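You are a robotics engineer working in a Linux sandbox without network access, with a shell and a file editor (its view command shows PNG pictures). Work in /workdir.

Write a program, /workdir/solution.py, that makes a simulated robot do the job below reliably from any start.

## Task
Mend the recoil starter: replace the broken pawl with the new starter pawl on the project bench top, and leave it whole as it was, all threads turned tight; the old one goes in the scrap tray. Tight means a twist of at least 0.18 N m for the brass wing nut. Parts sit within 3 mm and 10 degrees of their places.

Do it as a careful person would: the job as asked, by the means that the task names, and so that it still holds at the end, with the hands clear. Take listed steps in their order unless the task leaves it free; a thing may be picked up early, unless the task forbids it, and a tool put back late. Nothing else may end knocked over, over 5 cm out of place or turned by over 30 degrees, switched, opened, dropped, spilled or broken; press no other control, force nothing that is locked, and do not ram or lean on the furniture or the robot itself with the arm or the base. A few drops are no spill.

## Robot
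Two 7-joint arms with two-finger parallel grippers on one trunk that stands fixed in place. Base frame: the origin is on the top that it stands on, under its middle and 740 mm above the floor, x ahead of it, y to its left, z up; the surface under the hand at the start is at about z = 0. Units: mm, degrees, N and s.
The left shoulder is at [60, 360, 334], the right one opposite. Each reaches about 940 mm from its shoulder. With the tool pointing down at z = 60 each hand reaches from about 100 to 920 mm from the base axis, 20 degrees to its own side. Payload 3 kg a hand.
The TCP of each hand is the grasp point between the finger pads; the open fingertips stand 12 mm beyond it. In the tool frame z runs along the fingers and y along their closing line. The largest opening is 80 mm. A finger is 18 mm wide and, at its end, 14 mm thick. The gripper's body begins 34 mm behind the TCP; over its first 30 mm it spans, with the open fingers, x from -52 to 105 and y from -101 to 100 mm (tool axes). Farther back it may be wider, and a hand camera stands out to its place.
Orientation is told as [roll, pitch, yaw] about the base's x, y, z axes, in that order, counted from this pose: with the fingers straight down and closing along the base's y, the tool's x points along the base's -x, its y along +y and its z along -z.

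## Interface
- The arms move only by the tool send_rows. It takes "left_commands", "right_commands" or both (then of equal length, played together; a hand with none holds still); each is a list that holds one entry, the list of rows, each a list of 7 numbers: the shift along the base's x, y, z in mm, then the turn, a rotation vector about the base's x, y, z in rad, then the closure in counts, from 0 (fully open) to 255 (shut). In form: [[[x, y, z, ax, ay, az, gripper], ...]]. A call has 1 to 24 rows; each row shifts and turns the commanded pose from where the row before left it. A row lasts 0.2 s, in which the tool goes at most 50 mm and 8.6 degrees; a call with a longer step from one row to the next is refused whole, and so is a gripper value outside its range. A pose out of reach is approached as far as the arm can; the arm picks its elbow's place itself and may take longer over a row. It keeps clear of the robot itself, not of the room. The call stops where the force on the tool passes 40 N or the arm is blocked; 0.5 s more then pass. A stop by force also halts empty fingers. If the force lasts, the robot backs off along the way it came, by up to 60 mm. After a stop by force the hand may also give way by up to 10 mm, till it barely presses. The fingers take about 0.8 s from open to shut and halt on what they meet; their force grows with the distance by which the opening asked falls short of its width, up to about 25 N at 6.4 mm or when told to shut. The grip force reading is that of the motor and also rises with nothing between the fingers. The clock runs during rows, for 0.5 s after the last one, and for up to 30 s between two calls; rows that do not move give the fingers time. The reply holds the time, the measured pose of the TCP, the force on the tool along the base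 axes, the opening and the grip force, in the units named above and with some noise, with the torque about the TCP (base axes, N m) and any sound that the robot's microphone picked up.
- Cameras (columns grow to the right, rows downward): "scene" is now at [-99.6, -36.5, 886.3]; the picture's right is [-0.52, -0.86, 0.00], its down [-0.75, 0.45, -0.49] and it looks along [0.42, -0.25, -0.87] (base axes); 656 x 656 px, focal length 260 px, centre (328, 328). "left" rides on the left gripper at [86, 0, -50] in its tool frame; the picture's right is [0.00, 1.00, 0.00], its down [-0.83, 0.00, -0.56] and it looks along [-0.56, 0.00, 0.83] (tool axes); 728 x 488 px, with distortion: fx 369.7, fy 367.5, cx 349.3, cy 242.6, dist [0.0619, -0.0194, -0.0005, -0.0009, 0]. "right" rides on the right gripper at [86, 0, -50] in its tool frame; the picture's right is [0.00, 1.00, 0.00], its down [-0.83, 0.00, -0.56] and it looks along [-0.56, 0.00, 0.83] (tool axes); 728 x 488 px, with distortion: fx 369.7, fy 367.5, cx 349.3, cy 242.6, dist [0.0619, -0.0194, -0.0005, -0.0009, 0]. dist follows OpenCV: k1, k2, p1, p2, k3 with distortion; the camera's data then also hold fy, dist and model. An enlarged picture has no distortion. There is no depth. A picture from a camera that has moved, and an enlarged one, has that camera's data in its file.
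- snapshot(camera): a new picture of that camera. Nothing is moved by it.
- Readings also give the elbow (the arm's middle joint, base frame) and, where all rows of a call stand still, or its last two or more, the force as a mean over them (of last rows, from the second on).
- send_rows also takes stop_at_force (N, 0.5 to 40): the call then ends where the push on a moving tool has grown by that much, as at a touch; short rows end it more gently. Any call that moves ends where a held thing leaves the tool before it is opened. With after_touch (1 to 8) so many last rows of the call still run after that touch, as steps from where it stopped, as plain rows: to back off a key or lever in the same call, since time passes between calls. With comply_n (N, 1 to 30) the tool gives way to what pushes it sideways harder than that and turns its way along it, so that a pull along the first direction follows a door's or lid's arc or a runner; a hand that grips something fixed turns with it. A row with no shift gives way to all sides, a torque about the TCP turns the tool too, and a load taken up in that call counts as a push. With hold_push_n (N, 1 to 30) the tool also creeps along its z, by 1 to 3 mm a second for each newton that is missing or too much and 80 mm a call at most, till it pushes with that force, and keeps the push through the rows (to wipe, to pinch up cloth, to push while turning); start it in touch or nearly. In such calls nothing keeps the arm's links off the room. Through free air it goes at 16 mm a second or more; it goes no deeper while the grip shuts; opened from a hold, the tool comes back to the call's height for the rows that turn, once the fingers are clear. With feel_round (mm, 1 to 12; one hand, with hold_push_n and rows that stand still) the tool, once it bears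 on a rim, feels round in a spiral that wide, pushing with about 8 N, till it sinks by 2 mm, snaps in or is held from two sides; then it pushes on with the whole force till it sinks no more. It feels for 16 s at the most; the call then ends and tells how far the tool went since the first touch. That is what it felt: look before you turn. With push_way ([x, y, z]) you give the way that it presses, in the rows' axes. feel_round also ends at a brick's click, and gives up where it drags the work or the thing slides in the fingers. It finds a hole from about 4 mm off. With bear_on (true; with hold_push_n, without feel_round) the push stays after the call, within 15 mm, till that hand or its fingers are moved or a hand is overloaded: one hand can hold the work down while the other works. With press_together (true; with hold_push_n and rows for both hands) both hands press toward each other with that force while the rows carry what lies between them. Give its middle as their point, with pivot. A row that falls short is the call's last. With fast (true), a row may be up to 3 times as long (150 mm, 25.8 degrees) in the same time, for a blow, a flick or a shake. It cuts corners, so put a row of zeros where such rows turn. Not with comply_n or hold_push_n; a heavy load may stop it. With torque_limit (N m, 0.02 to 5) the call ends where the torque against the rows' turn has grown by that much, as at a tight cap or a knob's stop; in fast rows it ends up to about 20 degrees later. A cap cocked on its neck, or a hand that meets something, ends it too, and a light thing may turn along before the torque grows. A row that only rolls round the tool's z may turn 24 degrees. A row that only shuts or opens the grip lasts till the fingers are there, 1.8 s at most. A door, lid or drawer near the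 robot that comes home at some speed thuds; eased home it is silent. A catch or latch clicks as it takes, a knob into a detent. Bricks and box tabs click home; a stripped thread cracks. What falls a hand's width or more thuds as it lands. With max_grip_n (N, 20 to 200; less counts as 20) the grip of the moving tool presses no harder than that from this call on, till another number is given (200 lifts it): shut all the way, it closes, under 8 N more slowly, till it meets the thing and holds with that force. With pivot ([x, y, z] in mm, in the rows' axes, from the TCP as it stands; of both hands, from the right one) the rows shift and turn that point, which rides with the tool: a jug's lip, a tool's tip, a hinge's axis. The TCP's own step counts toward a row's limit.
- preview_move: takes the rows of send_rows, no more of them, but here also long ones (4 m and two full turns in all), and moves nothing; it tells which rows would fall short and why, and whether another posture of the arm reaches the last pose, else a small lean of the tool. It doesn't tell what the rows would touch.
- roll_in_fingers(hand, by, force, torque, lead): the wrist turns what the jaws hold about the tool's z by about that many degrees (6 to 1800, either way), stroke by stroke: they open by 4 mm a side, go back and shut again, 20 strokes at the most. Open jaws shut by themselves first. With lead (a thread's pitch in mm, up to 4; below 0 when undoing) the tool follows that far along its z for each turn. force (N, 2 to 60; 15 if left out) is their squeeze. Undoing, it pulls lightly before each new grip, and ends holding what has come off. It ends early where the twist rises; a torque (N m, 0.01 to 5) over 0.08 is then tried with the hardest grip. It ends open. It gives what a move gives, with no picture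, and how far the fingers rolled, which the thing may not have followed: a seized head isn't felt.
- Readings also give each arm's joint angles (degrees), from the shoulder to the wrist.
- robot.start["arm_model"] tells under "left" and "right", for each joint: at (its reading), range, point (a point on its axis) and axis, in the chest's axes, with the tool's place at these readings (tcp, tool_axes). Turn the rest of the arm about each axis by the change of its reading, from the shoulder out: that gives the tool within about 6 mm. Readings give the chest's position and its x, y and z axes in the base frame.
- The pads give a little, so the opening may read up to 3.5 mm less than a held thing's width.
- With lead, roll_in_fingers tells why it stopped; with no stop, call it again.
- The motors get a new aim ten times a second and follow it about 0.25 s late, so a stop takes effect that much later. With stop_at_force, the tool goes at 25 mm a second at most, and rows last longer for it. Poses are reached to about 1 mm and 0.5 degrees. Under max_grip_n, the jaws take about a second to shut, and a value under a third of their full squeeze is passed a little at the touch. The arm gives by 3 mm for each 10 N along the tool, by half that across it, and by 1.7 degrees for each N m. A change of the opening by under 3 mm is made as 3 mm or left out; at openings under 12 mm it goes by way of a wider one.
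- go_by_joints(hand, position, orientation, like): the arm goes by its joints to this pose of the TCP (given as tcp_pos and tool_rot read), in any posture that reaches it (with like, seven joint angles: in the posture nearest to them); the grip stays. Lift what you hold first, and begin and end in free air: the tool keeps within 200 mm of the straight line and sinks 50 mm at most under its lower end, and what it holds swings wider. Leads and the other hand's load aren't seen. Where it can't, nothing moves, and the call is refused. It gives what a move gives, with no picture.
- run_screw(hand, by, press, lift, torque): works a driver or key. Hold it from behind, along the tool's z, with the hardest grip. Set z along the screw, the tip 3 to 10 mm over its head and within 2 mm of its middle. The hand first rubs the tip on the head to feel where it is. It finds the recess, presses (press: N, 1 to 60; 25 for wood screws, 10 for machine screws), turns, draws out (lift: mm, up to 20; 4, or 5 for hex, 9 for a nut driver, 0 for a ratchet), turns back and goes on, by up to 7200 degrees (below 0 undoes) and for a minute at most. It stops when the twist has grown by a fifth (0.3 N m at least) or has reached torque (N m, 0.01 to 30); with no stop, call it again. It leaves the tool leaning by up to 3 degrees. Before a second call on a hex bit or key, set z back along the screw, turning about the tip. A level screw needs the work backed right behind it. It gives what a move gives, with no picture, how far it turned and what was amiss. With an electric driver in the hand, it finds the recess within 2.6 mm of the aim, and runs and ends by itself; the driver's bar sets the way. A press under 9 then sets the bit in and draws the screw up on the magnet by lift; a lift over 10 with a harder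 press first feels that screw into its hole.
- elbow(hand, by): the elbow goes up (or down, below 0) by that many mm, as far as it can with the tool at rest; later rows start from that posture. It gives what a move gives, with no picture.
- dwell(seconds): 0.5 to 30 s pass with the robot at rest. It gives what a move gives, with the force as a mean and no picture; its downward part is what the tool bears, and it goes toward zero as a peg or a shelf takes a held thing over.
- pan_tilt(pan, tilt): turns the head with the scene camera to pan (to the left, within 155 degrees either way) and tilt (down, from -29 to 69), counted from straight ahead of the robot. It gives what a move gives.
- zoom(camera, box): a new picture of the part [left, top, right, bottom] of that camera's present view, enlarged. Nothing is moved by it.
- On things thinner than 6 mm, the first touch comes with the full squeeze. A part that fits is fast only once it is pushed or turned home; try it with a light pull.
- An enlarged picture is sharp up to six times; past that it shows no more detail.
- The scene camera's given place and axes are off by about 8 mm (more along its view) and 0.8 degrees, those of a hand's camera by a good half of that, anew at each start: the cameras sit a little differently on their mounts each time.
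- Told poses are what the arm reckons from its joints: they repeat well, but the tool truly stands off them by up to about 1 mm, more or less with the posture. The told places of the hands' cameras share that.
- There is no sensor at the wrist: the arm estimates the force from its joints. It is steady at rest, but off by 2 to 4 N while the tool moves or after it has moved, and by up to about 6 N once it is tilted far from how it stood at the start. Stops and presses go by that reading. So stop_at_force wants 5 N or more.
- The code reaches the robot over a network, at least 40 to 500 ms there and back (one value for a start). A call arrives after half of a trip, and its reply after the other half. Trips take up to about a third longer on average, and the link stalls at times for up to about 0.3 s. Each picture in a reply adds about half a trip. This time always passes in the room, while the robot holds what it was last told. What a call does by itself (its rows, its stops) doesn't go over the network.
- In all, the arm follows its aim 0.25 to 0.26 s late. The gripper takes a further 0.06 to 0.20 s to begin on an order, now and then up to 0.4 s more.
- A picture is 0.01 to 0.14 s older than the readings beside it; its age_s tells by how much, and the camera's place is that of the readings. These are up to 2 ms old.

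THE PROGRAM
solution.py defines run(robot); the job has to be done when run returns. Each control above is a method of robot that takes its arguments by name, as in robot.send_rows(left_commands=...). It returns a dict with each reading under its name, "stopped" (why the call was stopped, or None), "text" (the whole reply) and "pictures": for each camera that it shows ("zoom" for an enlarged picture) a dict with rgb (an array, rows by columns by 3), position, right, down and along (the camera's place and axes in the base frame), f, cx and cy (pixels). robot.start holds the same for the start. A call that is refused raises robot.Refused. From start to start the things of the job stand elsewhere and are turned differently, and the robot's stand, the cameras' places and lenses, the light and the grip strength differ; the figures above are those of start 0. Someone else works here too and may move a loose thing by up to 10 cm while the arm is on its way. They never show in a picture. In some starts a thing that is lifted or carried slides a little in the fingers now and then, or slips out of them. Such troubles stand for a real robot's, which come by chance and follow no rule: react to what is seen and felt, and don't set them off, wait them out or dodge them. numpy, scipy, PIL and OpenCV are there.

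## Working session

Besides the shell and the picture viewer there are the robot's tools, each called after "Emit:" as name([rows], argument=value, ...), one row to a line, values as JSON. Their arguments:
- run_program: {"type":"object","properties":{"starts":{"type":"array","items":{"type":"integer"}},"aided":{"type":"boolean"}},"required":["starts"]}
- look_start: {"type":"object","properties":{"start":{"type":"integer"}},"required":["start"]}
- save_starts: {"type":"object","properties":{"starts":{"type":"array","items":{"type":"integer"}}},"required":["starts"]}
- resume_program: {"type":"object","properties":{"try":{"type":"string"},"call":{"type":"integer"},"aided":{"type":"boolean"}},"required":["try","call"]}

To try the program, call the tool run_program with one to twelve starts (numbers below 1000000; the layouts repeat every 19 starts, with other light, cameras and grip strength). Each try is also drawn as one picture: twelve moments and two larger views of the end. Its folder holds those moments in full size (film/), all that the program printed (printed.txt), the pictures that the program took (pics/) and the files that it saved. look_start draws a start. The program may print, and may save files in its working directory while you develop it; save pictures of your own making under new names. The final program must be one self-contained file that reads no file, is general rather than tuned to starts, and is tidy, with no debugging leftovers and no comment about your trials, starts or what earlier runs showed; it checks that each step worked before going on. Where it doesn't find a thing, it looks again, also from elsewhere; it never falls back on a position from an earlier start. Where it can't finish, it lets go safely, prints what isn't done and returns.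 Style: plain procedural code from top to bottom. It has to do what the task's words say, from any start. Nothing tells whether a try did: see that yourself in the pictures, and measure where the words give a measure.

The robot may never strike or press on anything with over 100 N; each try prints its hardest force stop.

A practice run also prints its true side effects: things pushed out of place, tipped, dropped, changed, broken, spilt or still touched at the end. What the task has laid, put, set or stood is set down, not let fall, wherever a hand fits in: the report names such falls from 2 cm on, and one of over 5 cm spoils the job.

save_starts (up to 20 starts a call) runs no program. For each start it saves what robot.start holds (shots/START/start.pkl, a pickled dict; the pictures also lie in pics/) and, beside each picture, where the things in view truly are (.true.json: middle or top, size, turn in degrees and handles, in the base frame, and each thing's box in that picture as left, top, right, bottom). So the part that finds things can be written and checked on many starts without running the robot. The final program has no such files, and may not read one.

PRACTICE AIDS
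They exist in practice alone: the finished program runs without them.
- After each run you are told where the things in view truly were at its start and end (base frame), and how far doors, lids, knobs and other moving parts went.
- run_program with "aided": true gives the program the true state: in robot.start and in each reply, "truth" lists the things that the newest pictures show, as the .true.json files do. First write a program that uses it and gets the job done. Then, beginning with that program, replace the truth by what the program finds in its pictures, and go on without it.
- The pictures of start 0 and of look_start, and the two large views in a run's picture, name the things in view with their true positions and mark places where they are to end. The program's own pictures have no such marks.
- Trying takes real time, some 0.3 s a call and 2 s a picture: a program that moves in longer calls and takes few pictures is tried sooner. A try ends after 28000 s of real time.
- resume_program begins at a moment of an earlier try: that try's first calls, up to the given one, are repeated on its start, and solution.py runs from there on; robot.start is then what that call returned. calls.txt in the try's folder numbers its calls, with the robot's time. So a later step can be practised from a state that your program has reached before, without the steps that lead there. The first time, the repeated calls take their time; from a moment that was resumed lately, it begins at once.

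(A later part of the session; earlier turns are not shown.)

```bash
cd /workdir && cat dev/chaos.py dev/dbg.py dev/vlib.py dev/mont.py dev/ch.sh dev/mkres.sh; ls runs | tail -15
```

```text
# ---- development: let parts fall on purpose, to practise the recovery
import random, zlib
CH = dict(rng=None, count={}, p=0.55, salt=4, only=None, r=(8, 170), most=1)
_send2 = send
def send(job, hand, rows, width=None, **o):
    if CH['rng'] is None: CH['rng'] = random.Random(zlib.crc32(job['robot'].start['pictures']['scene']['rgb'].tobytes()) + CH['salt'])
    names = []; f = sys._getframe()
    while f: names.append(f.f_code.co_name); f = f.f_back
    if job['held'][hand] and holding(job, hand) and width in (None, 0) and 'travel' in names and len(rows) > 6:
        name = job['held'][hand][0]
        key = (name, 'put_on' in names, 'scrap_the_broken_pawl' in names)
        r = np.hypot(*(hand_pose(job, hand)[:2, 3] + np.cumsum(np.array(rows)[:, :2], 0) - job['starter'][:2, 3]).T)
        r0 = CH['rng'].uniform(*CH['r'])
        ks = [k for k in range(min(len(rows), 22) - 1) if (r[k] - r0) * (r[k + 1] - r0) <= 0]
        if ks and CH['count'].get(key, 0) < CH['most'] and (not CH['only'] or name in CH['only']):
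            CH['count'][key] = CH['count'].get(key, 0) + 1
            if CH['rng'].random() < CH['p']:
                k = ks[0]
                log('CHAOS', key, 'r %.0f' % r0)
                c = 255 * (1 - min(80, job['now'][hand + '_width'] + 9) / 80)
                job['now'] = job['robot'].send_rows(**{hand + '_commands': [[[*map(float, row), 255.0 if i < k else float(c)] for i, row in enumerate(rows[:k + 2])]]})
                _send2(job, hand, [STILL] * 2, min(80, job['now'][hand + '_width']))
                _send2(job, hand, [STILL], 0)
                return 'the held thing left the tool'
    return _send2(job, hand, rows, width, **o)
# ---- development helpers
import pickle, functools
np.set_printoptions(precision=2, suppress=True, linewidth=200)
N = [0, 0, 0]
LOG = open('log.txt', 'w')
def log(*a): print('  ' * N[2] + ' '.join(map(str, a)), file=LOG, flush=True)
def pp(p):
    return '(%.1f %.1f %.1f|%.1f t%.1f)' % (*p[:3, 3], yaw_of(p), np.degrees(np.arccos(np.clip(p[2, 2], -1, 1))))
def fmt(a):
    if isinstance(a, np.ndarray) and a.shape == (4, 4): return pp(a)
    if isinstance(a, dict): return 'v%s' % a['n'] if 'n' in a else ''
    if isinstance(a, (list, tuple)):
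        if a and isinstance(a[0], dict) and 'points' in a[0]: return next((k for k, v in globals().items() if v is a and k.isupper()), 'shape')
        return '[' + ' '.join(fmt(x) for x in a[:6]) + ']'
    if isinstance(a, float): return '%.2f' % a
    if callable(a): return ''
    return str(a)
_look = look
def look(job, hand, at=None, half=0.0):
    v = _look(job, hand, at, half)
    N[0] += 1; v['n'] = N[0]
    cv2.imwrite('v%03d.png' % N[0], v['rgb'][:, :, ::-1])
    pickle.dump(dict(hand=v['hand'], side=hand, mount=job['mount'][hand], lens=v['lens'], dist=v['dist'], width=job['now'][hand + '_width'], truth=job['now'].get('truth'),
                     job={k: job[k] for k in ('starter', 'on', 'at', 'held')}), open('v%03d.pkl' % N[0], 'wb'))
    log('look v%d' % N[0], hand, pp(v['hand']))
    return v
SEEN = {}
_send = send
def send(job, hand, rows, width=None, **o):
    s = _send(job, hand, rows, width, **o); r = job['now']
    extra = [l for l in r['text'].split('\n') if l.strip() and not any(l.startswith(k) for k in ('left_', 'right_', 'clock', 'chest', 'head pan', 'stops so far', 'left joints', 'right joints', 'hardest press'))]
    log('send#%d' % N[1], hand[0], len(rows), 't', r['clock'], r[hand + '_tcp_pos'], r[hand + '_tool_rot'], 'F', r[hand + '_contact_force'], 'Tz', r[hand + '_torque'][2], 'w', r[hand + '_width'], 'q3', r[hand + '_joint angles'][2], 'el', r[hand + '_elbow'], ('!! ' + ' / '.join(extra)[:200]) if extra else '')
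    for t in r.get('truth') or []:
        if 'tilt' not in t or 'centre' not in t or 'yaw' not in t: continue
        key = t['name']; val = (t['centre'], t['yaw'], t['tilt'])
        old = SEEN.setdefault(key, [])
        if not any(np.abs(np.subtract(o[0], val[0])).max() < 2.5 and abs(nearest_angle(o[1] - val[1], 0)) < 3 and abs(o[2] - val[2]) < 3 for o in old[-(2 if key == 'starter pawl' else 1):]):
            old.append(val); log('      TRUTH', key, *val)
    return s
def traced(f, quiet=False):
    @functools.wraps(f)
    def g(*a, **k):
        args = ' '.join(x for x in map(fmt, a) if x)
        if not quiet: log('>', f.__name__, args)
        N[2] += 1
        try: r = f(*a, **k)
        finally: N[2] -= 1
        extra = ''
        if f.__name__ == 'see_held' and r: extra = pp(a[0]['held'][a[1]][1])
        if f.__name__ == 'see_starter': extra = pp(a[0]['starter'])
        if f.__name__ == 'see_nut': extra = pp(a[0]['on']['wing nut'])
        if f.__name__ == 'see_part' and r: extra = pp(a[0]['at'][a[2]])
        if f.__name__ == 'seek': extra = pp(a[0]['at'][a[2]])
        if quiet or r is not None or extra: log('<', f.__name__, args if quiet else '', '=', fmt(r), extra)
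        return r
    return g
for n in 'survey_starter calibrate_on_starter see_starter see_part seek see_held close_on let_go pick_up set_down lift_off take_off put_on see_nut grip_nut release_nut wind_till_tight survey_tray calibrate_on_tray hover_over_tray set_elbow unscrew_nut screw_nut_down stand_up go_by_joints set_aside lower_onto held_properly set_right stand_back slide_starter_clear keep_seated gone_home'.split():
    if n in globals(): globals()[n] = traced(globals()[n])
for n in 'locate locate_in_depth calibrate lower in_reach match_held choose_grasp'.split(): globals()[n] = traced(globals()[n], True)
_refine = refine
def refine(views, shape, pose, *a):
    r = _refine(views, shape, pose, *a)
    if not {sys._getframe(1).f_back.f_code.co_name, sys._getframe(1).f_code.co_name} & {'locate', 'locate_in_depth', 'match_part', 'match_held', 'hints_in', 'match_both', 'ranked', 'climb'}: log('  refine', fmt(views), fmt(shape), pp(pose), '->', '%.2f' % r[0], pp(r[1]))
    return r
import sys
def stage(f):
    @functools.wraps(f)
    def g(job):
        pickle.dump({k: v for k, v in job.items() if k not in ('robot', 'now', 'lens')}, open('state_%s.pkl' % f.__name__, 'wb'))
        log('=====', f.__name__, 'after call', N[1]); return f(job)
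    return g
for n in 'find_the_things open_the_starter swap_the_pawl close_the_starter scrap_the_broken_pawl'.split(): globals()[n] = stage(globals()[n])
class Counting:
    def __init__(self, robot): self._r = robot
    def __getattr__(self, k):
        a = getattr(self._r, k)
        if k in ('start', 'Refused'): return a
        def g(**kw):
            N[1] += 1
            return a(**kw)
        return g
_run = run
def run(robot):
    log(list(robot.start)); _run(Counting(robot))
_match_part = match_part
def match_part(job, view, name, near):
    r = _match_part(job, view, name, near)
    log('< match_part', fmt(view), name, pp(near), '=', fmt(list(r[0])))
    return r

_match_both = match_both
def match_both(job, name, sightings):
    r = _match_both(job, name, sightings)
    log('< match_both', [fmt(v) for v, _ in sightings], name, '=', fmt(list(r)))
    return r
import glob, pickle, os
src=''.join(open(f).read()+'\n\n' for f in sorted(glob.glob('/workdir/src/*.py')))
exec(compile(src,'solution','exec'))
np.set_printoptions(precision=2,suppress=True,linewidth=200)
def load(f): return pickle.load(open(f if f.endswith('.pkl') else f+'.pkl','rb'))
def told(pic):
    F=np.eye(4); F[:3,:3]=np.stack([pic['right'],pic['down'],pic['along']],1); F[:3,3]=pic['position']; return F
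def draw(view, shape, pose, im=None, col=(0,255,0), k=1):
    im = view['rgb'].copy() if im is None else im
    _,px,_,_=outline_in(view,shape,np.linalg.inv(view['frame'])@pose)
    for u,v in px: cv2.circle(im,(int(round(u*16)),int(round(v*16))),12,col,-1,cv2.LINE_AA,4)
    return im
def save(name, ims, cols=2, w=None):
    ims=list(ims)
    if w: ims=[cv2.resize(i,(w,int(i.shape[0]*w/i.shape[1])),interpolation=cv2.INTER_AREA) for i in ims]
    H=max(i.shape[0] for i in ims); W=max(i.shape[1] for i in ims)
    ims=[np.pad(i,((0,H-i.shape[0]),(0,W-i.shape[1]),(0,0))) for i in ims]
    while len(ims)%cols: ims.append(ims[0]*0)
    cv2.imwrite(name,np.vstack([np.hstack(ims[i:i+cols]) for i in range(0,len(ims),cols)])[:,:,::-1])
def view_of(run, n, mount=None, screens=True):
    d = load(f'runs/{run}/v{n:03d}')
    rgb = cv2.imread(f'runs/{run}/v{n:03d}.png')[:, :, ::-1].copy()
    m = d['mount'] if mount is None else mount
    fx, fy, cx, cy = d['lens']
    v = make_view(dict(rgb=rgb, f=fx, fy=fy, cx=cx, cy=cy, dist=d['dist']), d['hand'] @ m, placed(fingers_at(d['width']), np.linalg.inv(m)) if screens else [])
    v.update(hand=d['hand'], truth=d['truth'], width=d['width'], n=n, mount=m)
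    return v
def pp(p):
    return '(%.2f %.2f %.2f | %.1f tilt %.1f)' % (*p[:3, 3], yaw_of(p), np.degrees(np.arccos(np.clip(p[2, 2], -1, 1))))
def fit_ring(V, P, R, z, scr=(), reach=(1.0,.6,.4,.3), xy=False):
    sh=[ring(R,0,max(.4,R/25))]
    def terms(y):
        o=[]
        for v,p in zip(V,P):
            C=np.linalg.inv(v['frame'])@p
            o.append((dict(v,screens=v['screens']+placed(scr,C)),sh,C@pose_at(y[2],y[3],y[1])@np.diag([y[0]/R,y[0]/R,1,1])))
        return o
    return fit_edges(terms,[R,z,0,0],[1,1]+[1 if xy else 1e-3]*2,reach)
def tri(obs):
    A=np.zeros((3,3)); b=np.zeros(3); rays=[]
    for v,P,(u,w) in obs:
        F=np.linalg.inv(P)@v['frame']; fx,fy,cx,cy=v['lens']
        d=F[:3,:3]@[(u-cx)/fx,(w-cy)/fy,1]; d/=np.linalg.norm(d); M=np.eye(3)-np.outer(d,d); A+=M; b+=M@F[:3,3]; rays.append((M,F[:3,3]))
    x=np.linalg.solve(A,b); return x,max(np.linalg.norm(M@(x-o)) for M,o in rays)
def onz(v,P,u,w,z):
    F=np.linalg.inv(P)@v['frame']; fx,fy,cx,cy=v['lens']
    d=F[:3,:3]@[(u-cx)/fx,(w-cy)/fy,1]; return F[:3,3]+d*(z-F[2,3])/d[2]
def fit_box(V, P, b, scr=(), reach=(3,2,1.5,1,.6), spread=3, top_only=False):
    b=np.array(b,float); sh=[box(*b,2)]
    if top_only: sh=[line([(b[0],b[2],b[5]),(b[1],b[2],b[5]),(b[1],b[3],b[5]),(b[0],b[3],b[5])],2,True)]
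    def A(y):
        M=np.eye(4)
        for i in range(3):
            s=(y[2*i+1]-y[2*i])/(b[2*i+1]-b[2*i]); M[i,i]=s; M[i,3]=y[2*i]-s*b[2*i]
        return M
    def terms(y):
        o=[]
        for v,p in zip(V,P):
            C=np.linalg.inv(v['frame'])@p
            o.append((dict(v,screens=v['screens']+placed(scr,C)),sh,C@A(y)))
        return o
    return fit_edges(terms,b,[spread]*6,reach)
def old_view(run,name,mount):
    p=load(f'runs/{run}/{name}'); H=pose_at(*p['tcp']); H[:3,:3]=Rotation.from_euler('xyz',p['rot'],degrees=True).as_matrix()
    v=make_view(p,H@mount,placed(fingers_at(p['width']),np.linalg.inv(mount))); v.update(hand=H,truth=p['truth'],width=p['width']); return v
import sys, cv2, numpy as np
# mont.py out cols width files...
out, cols, w = sys.argv[1], int(sys.argv[2]), int(sys.argv[3])
ims=[]
for f in sys.argv[4:]:
    im=cv2.imread(f)
    if im is None: print('missing',f); continue
    im=cv2.resize(im,(w,int(im.shape[0]*w/im.shape[1])),interpolation=cv2.INTER_AREA)
    cv2.putText(im,'/'.join(f.split('/')[-2:])[-34:],(3,14),0,0.45,(0,255,255),1)
    ims.append(im)
rows=[]
for i in range(0,len(ims),cols):
    r=ims[i:i+cols]; h=max(x.shape[0] for x in r)
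    r=[np.pad(x,((0,h-x.shape[0]),(0,0),(0,0))) for x in r]
    while len(r)<cols: r.append(r[0]*0)
    rows.append(np.hstack(r))
cv2.imwrite(out,np.vstack(rows))
#!/bin/bash
for f in /workdir/runs/$1_start*/log.txt; do echo "$(basename $(dirname $f)): $(grep -h CHAOS $f | sed -E "s/ *CHAOS //; s/[(),']//g; s/False/F/g; s/True/T/g" | tr '\n' ';')"; done
#!/bin/bash
# mkres.sh RUN STEP [extra files]: build that goes on from a step of an earlier try
cd /workdir
python - "$1" "$2" <<'P'
import sys,base64
run,step=sys.argv[1:3]
b=base64.b64encode(open(f'runs/{run}/state_{step}.pkl','rb').read()).decode()
open('dev/_res.py','w').write(f'''
import base64
def run(robot):
    robot = Counting(robot)
    job = pickle.loads(base64.b64decode("{b}"))
    job.update(robot=robot, now=robot.dwell(seconds=0.5), lens={{h: make_view(robot.snapshot(camera=h)["pictures"][h], MOUNT) for h in ("left", "right")}})
    steps = [find_the_things, open_the_starter, swap_the_pawl, close_the_starter, scrap_the_broken_pawl]
    try:
        if 'TEST' in globals(): return TEST(job)
        for step in steps[[s.__name__ for s in steps].index("{step}"):]: step(job)
    except Unfinished as e: print('Stopped', e)
''')
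P
grep "===== $2" runs/$1/log.txt
dev/mk.sh dev/dbg.py "${@:3}" dev/_res.py
049_start70
049_start71
049_start72
049_start73
050_start11
050_start12
050_start14
050_start15
050_start17
050_start18
050_start3
050_start5
050_start6
050_start8
050_start9
```

```bash
cd /workdir && cat src/30_vision.py src/32_search.py; sed -n 1,142p src/10_geom.py
```

```text
# ---------------------------------------------------------------- pictures

def make_view(picture, frame, screens=()):
    """A picture with its camera's pose in the base frame, and the solids that stand before the lens."""
    tone = np.log(picture["rgb"].astype(np.float32) + 30)
    view = {"rgb": picture["rgb"], "frame": frame, "screens": list(screens),
            "lens": (picture["f"], picture.get("fy", picture["f"]), picture["cx"], picture["cy"]),
            "dist": picture.get("dist", np.zeros(5)), "tone": cv2.GaussianBlur(tone, (0, 0), 0.8)}
    view["field"], view["floor"] = edge_field(cv2.GaussianBlur(tone, (0, 0), 1.2))
    return view


def edge_field(tone, valid=None):
    """Edge direction per pixel as a doubled angle, of length near 1 on an edge and near 0 elsewhere."""
    gx = cv2.Sobel(tone, cv2.CV_32F, 1, 0, scale=0.125)
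    gy = cv2.Sobel(tone, cv2.CV_32F, 0, 1, scale=0.125)
    xx, yy, xy = (gx * gx).sum(2), (gy * gy).sum(2), (gx * gy).sum(2)
    valid = np.ones(xx.shape, bool) if valid is None else valid
    floor = np.clip(3 * np.sqrt(np.median((xx + yy)[valid])), 0.015, 0.06)
    return np.dstack([xx - yy, 2 * xy]) * (valid / (xx + yy + floor ** 2)).astype(np.float32)[..., None], floor


def to_pixels(view, points):
    """Pixels of points that are given in the camera's frame; far outside for what the lens can't see."""
    x, y = (points[:, :2] / np.maximum(points[:, 2:], 1e-3)).T
    k1, k2, p1, p2, k3 = view["dist"]
    r2 = np.minimum(x * x + y * y, 2.5)
    gain = 1 + r2 * (k1 + r2 * (k2 + r2 * k3))
    x, y = np.clip(x, -3, 3), np.clip(y, -3, 3)
    fx, fy, cx, cy = view["lens"]
    return np.c_[cx + fx * (x * gain + 2 * p1 * x * y + p2 * (r2 + 2 * x * x)),
                 cy + fy * (y * gain + 2 * p2 * x * y + p1 * (r2 + 2 * y * y))]


def sample(image, pixels):
    pixels = pixels.astype(np.float32)
    return cv2.remap(image, pixels[..., 0], pixels[..., 1], cv2.INTER_LINEAR, borderMode=cv2.BORDER_REPLICATE)


def in_picture(view, pixels, margin=3):
    """Which pixels lie in the picture, and not on a place that has been struck out."""
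    height, width = view["rgb"].shape[:2]
    inside = ((pixels >= margin) & (pixels < [width - margin, height - margin])).all(-1)
    if "struck" in view:
        columns, rows = np.moveaxis(np.where(inside[..., None], pixels, 0).astype(int), -1, 0)
        inside &= view["struck"][rows, columns] == 0
    return inside


def outline_in(view, shape, pose):
    """Visible edge points of a shape at a pose in the camera's frame, their pixels and normals,
    and the share of the shape's outline that the picture holds. Edges that are seen end on are left out."""
    back = np.linalg.inv(pose)
    whole = len(edges_seen(shape, back[:3, 3])[0]) if view["screens"] else 0
    points, ways = edges_seen(shape, back[:3, 3], placed(view["screens"], back))
    pixels = to_pixels(view, carry_points(pose, points))
    along = to_pixels(view, carry_points(pose, points + 0.1 * ways)) - pixels
    normals = np.c_[-along[:, 1], along[:, 0]] / (np.linalg.norm(along, axis=1)[:, None] + 1e-9)
    inside, rays = in_picture(view, pixels), points - back[:3, 3]
    kept = inside & (abs((rays * ways).sum(1)) < 0.97 * np.linalg.norm(rays, axis=1))
    return points[kept], pixels[kept], normals[kept], inside.sum() / max(whole, len(points), 1)


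def agreement(view, shape, pose):
    """How well the picture's edges bear out a shape at a pose in the base frame: 0 not at all, 1 wholly.
    Edges of every direction have to be there, so that a mere pair of lines passes for nothing."""
    _, pixels, normals, share = outline_in(view, shape, np.linalg.inv(view["frame"]) @ pose)
    if len(pixels) < 10:
        return 0.0
    doubled = np.c_[normals[:, 0] ** 2 - normals[:, 1] ** 2, 2 * normals[:, 0] * normals[:, 1]]
    slack = 0.15 * view["lens"][0] / np.linalg.norm(view["frame"][:3, 3] - pose[:3, 3])
    across = pixels[:, None] + normals[:, None] * np.array([-slack, 0, slack])[:, None]
    support = (sample(view["field"], across) * doubled[:, None]).sum(2).max(1)
    by_direction = 1 + doubled @ ring(1, 0)["points"][:, :2].T
    weakest = (support @ by_direction / by_direction.sum(0)).min()
    return float(min(support.mean(), weakest + 0.08) * min(1, share / 0.6))


def nearest_edges(view, pixels, normals, reach):
    """For each pixel, the distance along its normal to the likeliest edge within reach, and a weight."""
    steps = np.arange(-reach - 1, reach + 1.01, 0.5)
    across = pixels[:, None] + normals[:, None] * steps[:, None]
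    beside = 1.2 * np.c_[normals[:, 1], -normals[:, 0]][:, None]
    profile = sum(sample(view["tone"], across + k * beside) for k in (-1, 0, 1)) / 3
    slope = np.linalg.norm(profile[:, 2:] - profile[:, :-2], axis=2)
    before, middle, after, steps = slope[:, :-2], slope[:, 1:-1], slope[:, 2:], steps[2:-2]
    strength = middle / (middle + 2 * view["floor"]) * ((middle >= before) & (middle > after))
    best = (strength * np.exp(-(steps / reach) ** 2)).argmax(1)
    before, middle, after, strength = (a[np.arange(len(best)), best] for a in (before, middle, after, strength))
    fine = np.clip(0.25 * (before - after) / np.minimum(before - 2 * middle + after, -1e-9), -0.25, 0.25)
    return steps[best] + fine, np.where(middle > 0.7 * view["floor"], strength, 0)


def fit_edges(terms, guess, spread, reaches, start=None):
    """Fit numbers so that shapes lie on the edges in pictures.

    terms(numbers) lists (view, shape, pose in that camera's frame); spread is how far
    each number may plausibly lie from its guess; reaches are the search widths in mm."""
    guess, spread = np.array(guess, float), np.array(spread, float)
    numbers = np.array(guess if start is None else start, float)
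    for reach in reaches:
        marks = []
        for view, shape, pose in terms(numbers):
            points, pixels, normals, _ = outline_in(view, shape, pose)
            if len(points) < 5:
                marks.append(None)
                continue
            per_mm = view["lens"][0] / np.median(carry_points(pose, points)[:, 2])
            width = max(2.0, np.round(reach * per_mm))
            offset, weight = nearest_edges(view, pixels, normals, width)
            marks.append((points, pixels + offset[:, None] * normals, normals, weight, width, per_mm))
        if not any(marks):
            break

        def misses(values):
            return np.concatenate([((to_pixels(view, carry_points(pose, mark[0])) - mark[1]) * mark[2]).sum(1)
                                   for (view, _, pose), mark in zip(terms(values), marks) if mark])

        weight, width, per_mm = (np.concatenate([np.broadcast_to(mark[k], len(mark[0])) for mark in marks if mark])
                                 for k in (3, 4, 5))
        miss = misses(numbers)
        slopes = np.stack([misses(numbers + step) - miss for step in np.eye(len(guess)) * 1e-3], 1) * 1e3
        change = np.zeros(len(guess))
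        for _ in range(6):
            trust = weight / (1 + ((miss + slopes @ change) / (0.35 * width)) ** 2) ** 2
            trust /= (0.5 + 0.4 * per_mm) ** 2
            change = np.linalg.solve(slopes.T @ (trust[:, None] * slopes) + np.diag(spread ** -2.0),
                                     -slopes.T @ (trust * miss) - (numbers - guess) / spread ** 2)
        numbers += change
    return numbers
LOOSELY = (3, 3, 2, 8, 6, 6), (2.5, 1.5, 1.5, 1, 0.6, 0.6)  # spread and reaches for a part that may lean


def shifted(pose, numbers):
    """A pose shifted and turned by up to six numbers: x, y, z, yaw and two tilts, in the base frame's axes."""
    x, y, z, yaw, roll, pitch = np.pad(numbers, (0, 6 - len(numbers)))
    moved = pose_at(0, 0, 0, yaw, (roll, pitch, 0)) @ pose
    moved[:3, 3] = pose[:3, 3] + (x, y, z)
    return moved


def refine(views, shape, pose, spread=(5, 5, 0.5, 8), reaches=(2.5, 1.5, 1.0, 0.6, 0.6)):
    """How well a shape fits the views near a given pose, and the pose at which it fits best."""
    backs = [np.linalg.inv(view["frame"]) for view in views]

    def terms(numbers):
        return [(view, shape, back @ shifted(pose, numbers)) for view, back in zip(views, backs)]

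    pose = shifted(pose, fit_edges(terms, np.zeros(len(spread)), spread, reaches))
    return np.mean([agreement(view, shape, pose) for view in views]), pose


def climb(views, shape, pose):
    """Like refine, for a part that may lean: it goes on for as long as the fit gets better."""
    best = refine(views, shape, pose, *LOOSELY)
    for _ in range(4):
        further = refine(views, shape, best[1], *LOOSELY)
        if further[0] < best[0] + 0.01:
            break
        best = further
    return best


def ranked(matches):
    return sorted(matches, key=lambda match: -match[0])


def candidates(view, shape, pose, radius, turn):
    """Slide a shape over the level it lies on, by up to radius and turned by up to turn either way.
    Returns the best match of each patch as (score, pose), the best first."""
    eye, back, middle = view["frame"][:3, 3], np.linalg.inv(view["frame"]), pose[:3, 3]
    points = carry_points(pose, joined(shape)["points"])
    level, size = np.median(points[:, 2]), np.hypot(*(points - middle)[:, :2].T).max()
    grain = max(1.0, size / 70)
    patches = int(np.ceil(radius / max(0.15 * (eye[2] - level), 15)))
    side, pad = int(2 * radius / patches / grain) + 1, int((1.1 * size + 15) / grain)
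    cells = (np.arange(patches * side + 2 * pad) - pad - patches * side // 2) * grain
    xs, ys = np.meshgrid(middle[0] + cells, middle[1] + cells)
    pixels = to_pixels(view, carry_points(back, np.c_[xs.ravel(), ys.ravel(), np.full(xs.size, level)]))
    pixels = pixels.reshape(*xs.shape, 2)
    valid = in_picture(view, pixels)
    if not valid.any():
        return []
    blur = max(0.3, 0.4 * grain * view["lens"][0] / np.linalg.norm(eye - middle))
    tone = sample(cv2.GaussianBlur(view["tone"], (0, 0), blur), pixels)
    field, _ = edge_field(cv2.GaussianBlur(tone, (0, 0), 0.7), valid)
    steps = int(np.radians(turn) * size / (2 * grain) + 0.5)
    found = []
    for row, column in np.ndindex(patches, patches):
        shift = cells[np.array([column, row]) * side + pad + side // 2]
        patch = field[row * side:(row + 1) * side + 2 * pad, column * side:(column + 1) * side + 2 * pad]
        if np.linalg.norm(shift) > radius + side * grain / 2 or not patch[pad:-pad, pad:-pad].any():
            continue
        best = (0.0, pose)
        for yaw in np.arange(-steps, steps + 1) * turn / max(steps, 1):
            trial = shifted(pose, [*shift, 0, yaw])
            points, ways = edges_seen(shape, carry_points(np.linalg.inv(trial), eye))
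            rays = [carry_points(trial, ends) - eye for ends in (points, points + 0.1 * ways)]
            here, next_ = ((eye + ray * (level - eye[2]) / ray[:, 2:] - trial[:3, 3])[:, :2] for ray in rays)
            across = 2 * np.arctan2(*(next_ - here).T[::-1]) + np.pi
            cell = np.clip(np.round(here / grain).astype(int) + pad, 0, 2 * pad)
            stencil = np.zeros((2 * pad + 1, 2 * pad + 1, 2), np.float32)
            np.add.at(stencil, (cell[:, 1], cell[:, 0]), np.c_[np.cos(across), np.sin(across)] / len(cell))
            _, score, _, peak = cv2.minMaxLoc(cv2.matchTemplate(patch, stencil, cv2.TM_CCORR))
            if score > best[0]:
                best = (score, shifted(trial, (np.array(peak) - side // 2) * grain))
        found.append(best)
    return ranked(found)


def best_of(matches, otherwise):
    return max(matches, key=lambda match: match[0], default=(0.0, otherwise))


def locate(view, shape, pose, radius, turn, spread=(5, 5, 0.5, 8)):
    """The agreement and the pose of a shape's best match within a radius and a turn of a pose."""
    trials = [pose] + [trial for _, trial in candidates(view, shape, pose, radius, turn)[:3]]
    return best_of([refine([view], shape, trial, spread) for trial in trials], pose)


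def along_sight(view, pose, height):
    """A pose slid along the line of sight to another height."""
    ray = pose[:3, 3] - view["frame"][:3, 3]
    return shifted(pose, ray * (height - pose[2, 3]) / ray[2])


def locate_in_depth(view, shape, pose, radius, turn):
    """Like locate, for a thing on the bench and a camera whose height is only roughly known."""
    trials = [trial for height in range(-18, 19, 3)
              for trial in candidates(view, shape, along_sight(view, pose, height), radius, turn)[:1]]
    return best_of([refine([view], shape, trial, (5, 5, 3, 5)) for _, trial in ranked(trials)[:4]], pose)
# ---------------------------------------------------------------- poses

def pose_at(x, y, z, yaw=0.0, tilt=(0.0, 0.0, 0.0)):
    """4x4 pose: turned by yaw about z, after the rotation vector tilt (degrees)."""
    a = np.radians(yaw)
    pose = np.eye(4)
    pose[:2, :2] = [[np.cos(a), -np.sin(a)], [np.sin(a), np.cos(a)]]
    if any(tilt):
        pose[:3, :3] = pose[:3, :3] @ Rotation.from_rotvec(tilt, degrees=True).as_matrix()
    pose[:3, 3] = x, y, z
    return pose


def carry_points(pose, points):
    return np.asarray(points, float) @ pose[:3, :3].T + pose[:3, 3]


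def grid(*axes):
    return np.array(np.meshgrid(*axes)).reshape(3, -1).T


def yaw_of(pose):
    return np.degrees(np.arctan2(pose[1, 0], pose[0, 0]))


def tilt_of(pose):
    return np.degrees(np.arccos(np.clip(pose[2, 2], -1, 1)))


def raised(pose, by):
    return pose_at(0, 0, by) @ pose


def nearest_angle(angle, near, period=360.0):
    return (angle - near + period / 2) % period - period / 2 + near


# ---------------------------------------------------------------- shapes
# A shape is a list of pieces. A piece has points along its edges with their
# directions, and, if it is a convex solid, the planes that bound it.

def line(corners, spacing=0.8, closed=False):
    corners = np.asarray(corners, float)
    ends = np.roll(corners, -1, 0) if closed else corners[1:]
    points, ways = [], []
    for a, b in zip(corners, ends):
        length = np.linalg.norm(b - a)
        count = max(1, round(length / spacing))
        points.append(a + np.outer((np.arange(count) + 0.5) / count, b - a))
        ways.append(np.tile((b - a) / length, (count, 1)))
    return {"points": np.vstack(points), "ways": np.vstack(ways)}


def ring(radius, z, spacing=0.8):
    a = np.linspace(0, 2 * np.pi, max(12, round(2 * np.pi * radius / spacing)), endpoint=False)
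    return {"points": np.c_[radius * np.cos(a), radius * np.sin(a), z + 0 * a],
            "ways": np.c_[-np.sin(a), np.cos(a), 0 * a]}


def joined(pieces):
    return {key: np.vstack([piece[key] for piece in pieces]) for key in ("points", "ways")}


def walls(outline, low, high):
    """Bounding planes of a prism on a convex, anticlockwise outline."""
    outline = np.asarray(outline, float)
    side = np.roll(outline, -1, 0) - outline
    normal = np.c_[side[:, 1], -side[:, 0]] / np.linalg.norm(side, axis=1)[:, None]
    planes = np.c_[normal, np.zeros(len(normal)), -(normal * outline).sum(1)]
    return np.vstack([planes, [0, 0, 1, -high], [0, 0, -1, low]])


def prism(outline, low, high, spacing=0.8, uprights=None):
    edges = [line([(x, y, z) for x, y in outline], spacing, True) for z in (low, high)]
    edges += [line([(x, y, low), (x, y, high)], spacing) for x, y in uprights or outline]
    return dict(joined(edges), planes=walls(outline, low, high))


def box(x0, x1, y0, y1, low, high, spacing=0.8):
    return prism([(x0, y0), (x1, y0), (x1, y1), (x0, y1)], low, high, spacing)


def cylinder(radius, low, high, spacing=0.8):
    a = np.linspace(0, 2 * np.pi, 32, endpoint=False)
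    return dict(joined([ring(radius, low, spacing), ring(radius, high, spacing)]),
                planes=walls(radius * np.c_[np.cos(a), np.sin(a)], low, high),
                barrel=(radius, low, high, spacing), frame=np.eye(4))


def screen(piece):
    """A solid that only hides what is behind it."""
    return {"points": np.zeros((0, 3)), "ways": np.zeros((0, 3)), "planes": piece["planes"]}


def placed(shape, pose):
    out = []
    for piece in shape:
        piece = dict(piece, points=carry_points(pose, piece["points"]), ways=piece["ways"] @ pose[:3, :3].T)
        if "planes" in piece:
            piece["planes"] = piece["planes"] @ np.linalg.inv(pose)
        if "frame" in piece:
            piece["frame"] = pose @ piece["frame"]
        out.append(piece)
    return out


def within(shape, points, depth=0.0):
    """Which points lie in one of a shape's solids, by more than a depth."""
    return np.any([(points @ piece["planes"][:, :3].T + piece["planes"][:, 3]).max(1) < -depth
                   for piece in shape if "planes" in piece], 0)


def edges_seen(shape, eye, screens=()):
    """Edge points of a shape, with their directions, that neither it nor the screens hide from the eye."""
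    edges = []
    for piece in shape:
        own = [piece]
        if "barrel" in piece:
            radius, low, high, spacing = piece["barrel"]
            x, y, _ = carry_points(np.linalg.inv(piece["frame"]), eye)
            spread = np.arccos(min(1.0, radius / max(np.hypot(x, y), 1e-6)))
            for a in np.arctan2(y, x) + np.array([spread, -spread]):
                ends = [(radius * np.cos(a), radius * np.sin(a), z) for z in (low, high)]
                own.append(line(carry_points(piece["frame"], ends), spacing))
        own = joined(own)
        free = np.ones(len(own["points"]), bool)
        for other in shape:
            if "planes" in piece and "planes" in other and other is not piece:
                free &= (own["points"] @ other["planes"][:, :3].T + other["planes"][:, 3]).max(1) > 0.05
        edges.append({key: own[key][free] for key in own})
    edges = joined(edges)
    points, ways = edges["points"], edges["ways"]
    for piece in [*shape, *screens]:
        if "planes" in piece and len(points):
            normals = piece["planes"][:, :3].T
            start = points @ normals + piece["planes"][:, 3] + 0.12
            slope = (eye - points) @ normals
            crossing = -start / np.where(abs(slope) < 1e-9, 1e-9, slope)
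            enter = np.where(slope < 0, crossing, 0).max(1)
            leave = np.where(slope >= 0, crossing, 1).min(1)
            points, ways = points[enter >= leave], ways[enter >= leave]
    return points, ways
```

```bash
cd /workdir && grep -n -E "CHAOS|TRUTH|seek|match_both|match_part|look v" runs/050_start8/log.txt | awk '/CHAOS.*new pawl/{f=1} f' | head -90 | cut -c1-170
```

```text
563:    CHAOS ('new pawl', True, False) r 130
565:          TRUTH starter pawl [336.0, -190.0, 55.0] 152.0 0
566:          TRUTH starter pawl [262.0, -179.0, 16.0] -171.0 90
572:    > seek left new pawl
575:      look v51 left (250.3 -135.2 189.5|-65.0 t0.2)
576:      look v52 left (250.3 -135.2 189.5|-65.0 t0.2)
577:      < match_part v52 new pawl (418.9 -255.0 55.2|161.1 t3.3) = [0.53 (425.3 -261.8 51.7|152.6 t30.0)]
578:      look v53 left (250.3 -135.2 189.5|-65.0 t0.2)
579:      < match_part v53 new pawl (320.2 -178.1 55.1|159.9 t3.7) = [0.50 (325.4 -179.1 67.0|71.8 t120.0)]
580:      look v54 left (250.3 -135.2 189.5|-65.0 t0.2)
581:      < match_part v54 new pawl (426.2 -52.5 6.0|-71.1 t6.2) = [0.43 (433.7 -39.7 9.2|105.0 t30.0)]
582:      look v55 left (250.3 -135.2 189.5|-65.0 t0.2)
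583:      < match_part v55 new pawl (258.7 -153.6 81.5|-33.2 t0.1) = [0.24 (263.2 -201.9 25.5|156.6 t90.0)]
584:      look v56 left (250.3 -135.2 189.5|-65.0 t0.2)
585:      < match_part v56 new pawl (394.6 -173.3 49.0|-28.0 t0.0) = [0.22 (404.2 -159.3 49.0|23.5 t0.0)]
586:      look v57 left (250.3 -135.2 189.5|-65.0 t0.2)
587:      < match_part v57 new pawl (252.5 -203.2 17.2|-15.9 t176.7) = [0.43 (237.7 -205.8 13.0|-89.5 t60.0)]
590:      look v58 left (279.0 -156.3 189.4|175.1 t0.1)
591:      look v59 left (279.0 -156.3 189.4|175.1 t0.1)
592:      < match_part v59 new pawl (425.3 -261.8 51.7|152.6 t30.0) = [0.00 (425.3 -261.8 51.7|152.6 t30.0)]
593:      < match_both ['v52', 'v59'] new pawl = [0.27 (425.4 -262.1 51.6|154.3 t30.9)]
594:      look v60 left (279.0 -156.3 189.4|175.1 t0.1)
595:      < match_part v60 new pawl (325.4 -179.1 67.0|71.8 t120.0) = [0.30 (327.5 -183.6 53.5|153.8 t57.5)]
596:      < match_both ['v53', 'v60'] new pawl = [0.88 (334.5 -190.4 49.2|152.5 t1.0)]
597:    < seek  = None (334.5 -190.4 49.2|152.5 t1.0)
605:      look v61 left (336.8 -192.1 103.6|-15.9 t0.0)
619:            TRUTH starter pawl [335.0, -190.0, 69.0] 152.0 0
623:      look v62 left (336.8 -191.7 77.6|-15.9 t0.1)
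629:          TRUTH starter pawl [340.0, -149.0, 55.0] 124.0 90
630:          TRUTH starter pawl [262.0, -179.0, 16.0] -171.0 90
635:    > seek left new pawl
638:      look v63 left (331.6 -174.9 189.5|-65.2 t0.1)
639:      look v64 left (331.6 -174.9 189.5|-65.2 t0.1)
640:      < match_part v64 new pawl (339.0 -148.3 56.4|-146.2 t1.9) = [0.76 (338.9 -157.1 55.9|-57.1 t89.9)]
643:      look v65 left (360.7 -194.0 189.4|174.9 t0.1)
644:      look v66 left (360.7 -194.0 189.4|174.9 t0.1)
645:      < match_part v66 new pawl (338.9 -157.1 55.9|-57.1 t89.9) = [0.84 (344.8 -146.4 55.2|134.6 t89.3)]
646:      < match_both ['v64', 'v66'] new pawl = [0.84 (344.9 -146.4 55.4|129.4 t89.7)]
647:    < seek  = None (344.9 -146.4 55.4|129.4 t89.7)
655:      look v67 left (340.8 -148.4 103.1|-55.8 t0.3)
665:            TRUTH starter pawl [340.0, -149.0, 55.0] 111.0 91
670:            TRUTH starter pawl [340.0, -149.0, 68.0] 111.0 91
671:            TRUTH starter pawl [262.0, -179.0, 16.0] -171.0 90
675:      look v68 left (340.3 -148.9 78.5|-55.8 t0.2)
683:              TRUTH starter pawl [170.0, -118.0, 31.0] -26.0 91
685:                TRUTH starter pawl [170.0, -118.0, 18.0] -25.0 91
686:                TRUTH starter pawl [262.0, -179.0, 16.0] -171.0 90
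692:                TRUTH starter pawl [170.0, -118.0, 17.0] -6.0 90
694:          > seek left new pawl
697:            look v69 left (162.3 -104.5 190.3|-64.7 t0.0)
698:            look v70 left (162.3 -104.5 190.3|-64.7 t0.0)
699:            < match_part v70 new pawl (171.4 -120.4 6.6|-95.3 t8.6) = [0.91 (169.2 -123.7 17.5|83.3 t90.0)]
702:            look v71 left (191.3 -125.4 190.3|174.8 t0.4)
703:            look v72 left (191.3 -125.4 190.3|174.8 t0.4)
704:            < match_part v72 new pawl (169.2 -123.7 17.5|83.3 t90.0) = [0.96 (168.9 -123.5 17.7|83.3 t90.0)]
705:            < match_both ['v70', 'v72'] new pawl = [0.95 (169.1 -123.6 18.1|-60.9 t90.9)]
706:          < seek  = None (169.1 -123.6 18.1|-60.9 t90.9)
715:      look v73 left (169.5 -118.4 66.7|-96.5 t0.4)
727:            TRUTH starter pawl [170.0, -118.0, 17.0] -11.0 90
728:            TRUTH starter pawl [262.0, -179.0, 16.0] -171.0 90
733:            TRUTH starter pawl [169.0, -118.0, 32.0] -11.0 90
737:      look v74 left (169.4 -117.4 40.1|-96.0 t0.4)
745:              TRUTH starter pawl [171.0, -118.0, 89.0] 29.0 90
746:              TRUTH starter pawl [262.0, -179.0, 16.0] -171.0 90
748:              TRUTH starter pawl [166.0, -113.0, 40.0] 139.0 34
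750:                TRUTH starter pawl [167.0, -113.0, 22.0] 139.0 34
751:                TRUTH starter pawl [262.0, -179.0, 16.0] -171.0 90
755:                TRUTH starter pawl [170.0, -116.0, 18.0] 140.0 0
757:          > seek left new pawl
760:            look v75 left (160.5 -97.3 189.5|-65.3 t0.0)
761:            look v76 left (160.5 -97.3 189.5|-65.3 t0.0)
762:            < match_part v76 new pawl (169.8 -117.9 9.7|137.7 t4.4) = [0.91 (169.3 -116.1 13.6|138.7 t2.8)]
770:            look v77 left (189.2 -116.6 190.4|174.9 t0.1)
771:            look v78 left (189.2 -116.6 190.4|174.9 t0.1)
772:            < match_part v78 new pawl (169.3 -116.1 13.6|138.7 t2.8) = [0.93 (169.9 -116.3 12.1|139.6 t0.0)]
773:            < match_both ['v76', 'v78'] new pawl = [0.91 (169.8 -116.4 12.1|139.4 t1.1)]
774:          < seek  = None (169.8 -116.4 12.1|139.4 t1.1)
783:      look v79 left (171.8 -116.8 66.7|-28.7 t0.2)
798:            TRUTH starter pawl [170.0, -116.0, 31.0] 140.0 0
799:            TRUTH starter pawl [262.0, -179.0, 16.0] -171.0 90
803:      look v80 left (170.9 -116.9 40.3|-28.2 t0.3)
809:          TRUTH starter pawl [172.0, -116.0, 18.0] 138.0 0
814:    > seek left new pawl
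817:      look v81 left (177.5 -104.3 189.8|-64.9 t0.3)
818:      look v82 left (177.5 -104.3 189.8|-64.9 t0.3)
819:      < match_part v82 new pawl (171.8 -117.5 9.9|135.9 t5.5) = [0.91 (171.8 -114.9 15.1|137.2 t1.9)]
822:      look v83 left (204.4 -123.6 189.5|174.8 t0.2)
823:      look v84 left (204.4 -123.6 189.5|174.8 t0.2)
824:      < match_part v84 new pawl (171.8 -114.9 15.1|137.2 t1.9) = [0.95 (171.8 -115.6 12.1|137.7 t0.0)]
825:      < match_both ['v82', 'v84'] new pawl = [0.94 (172.2 -115.7 12.6|137.3 t0.8)]
```

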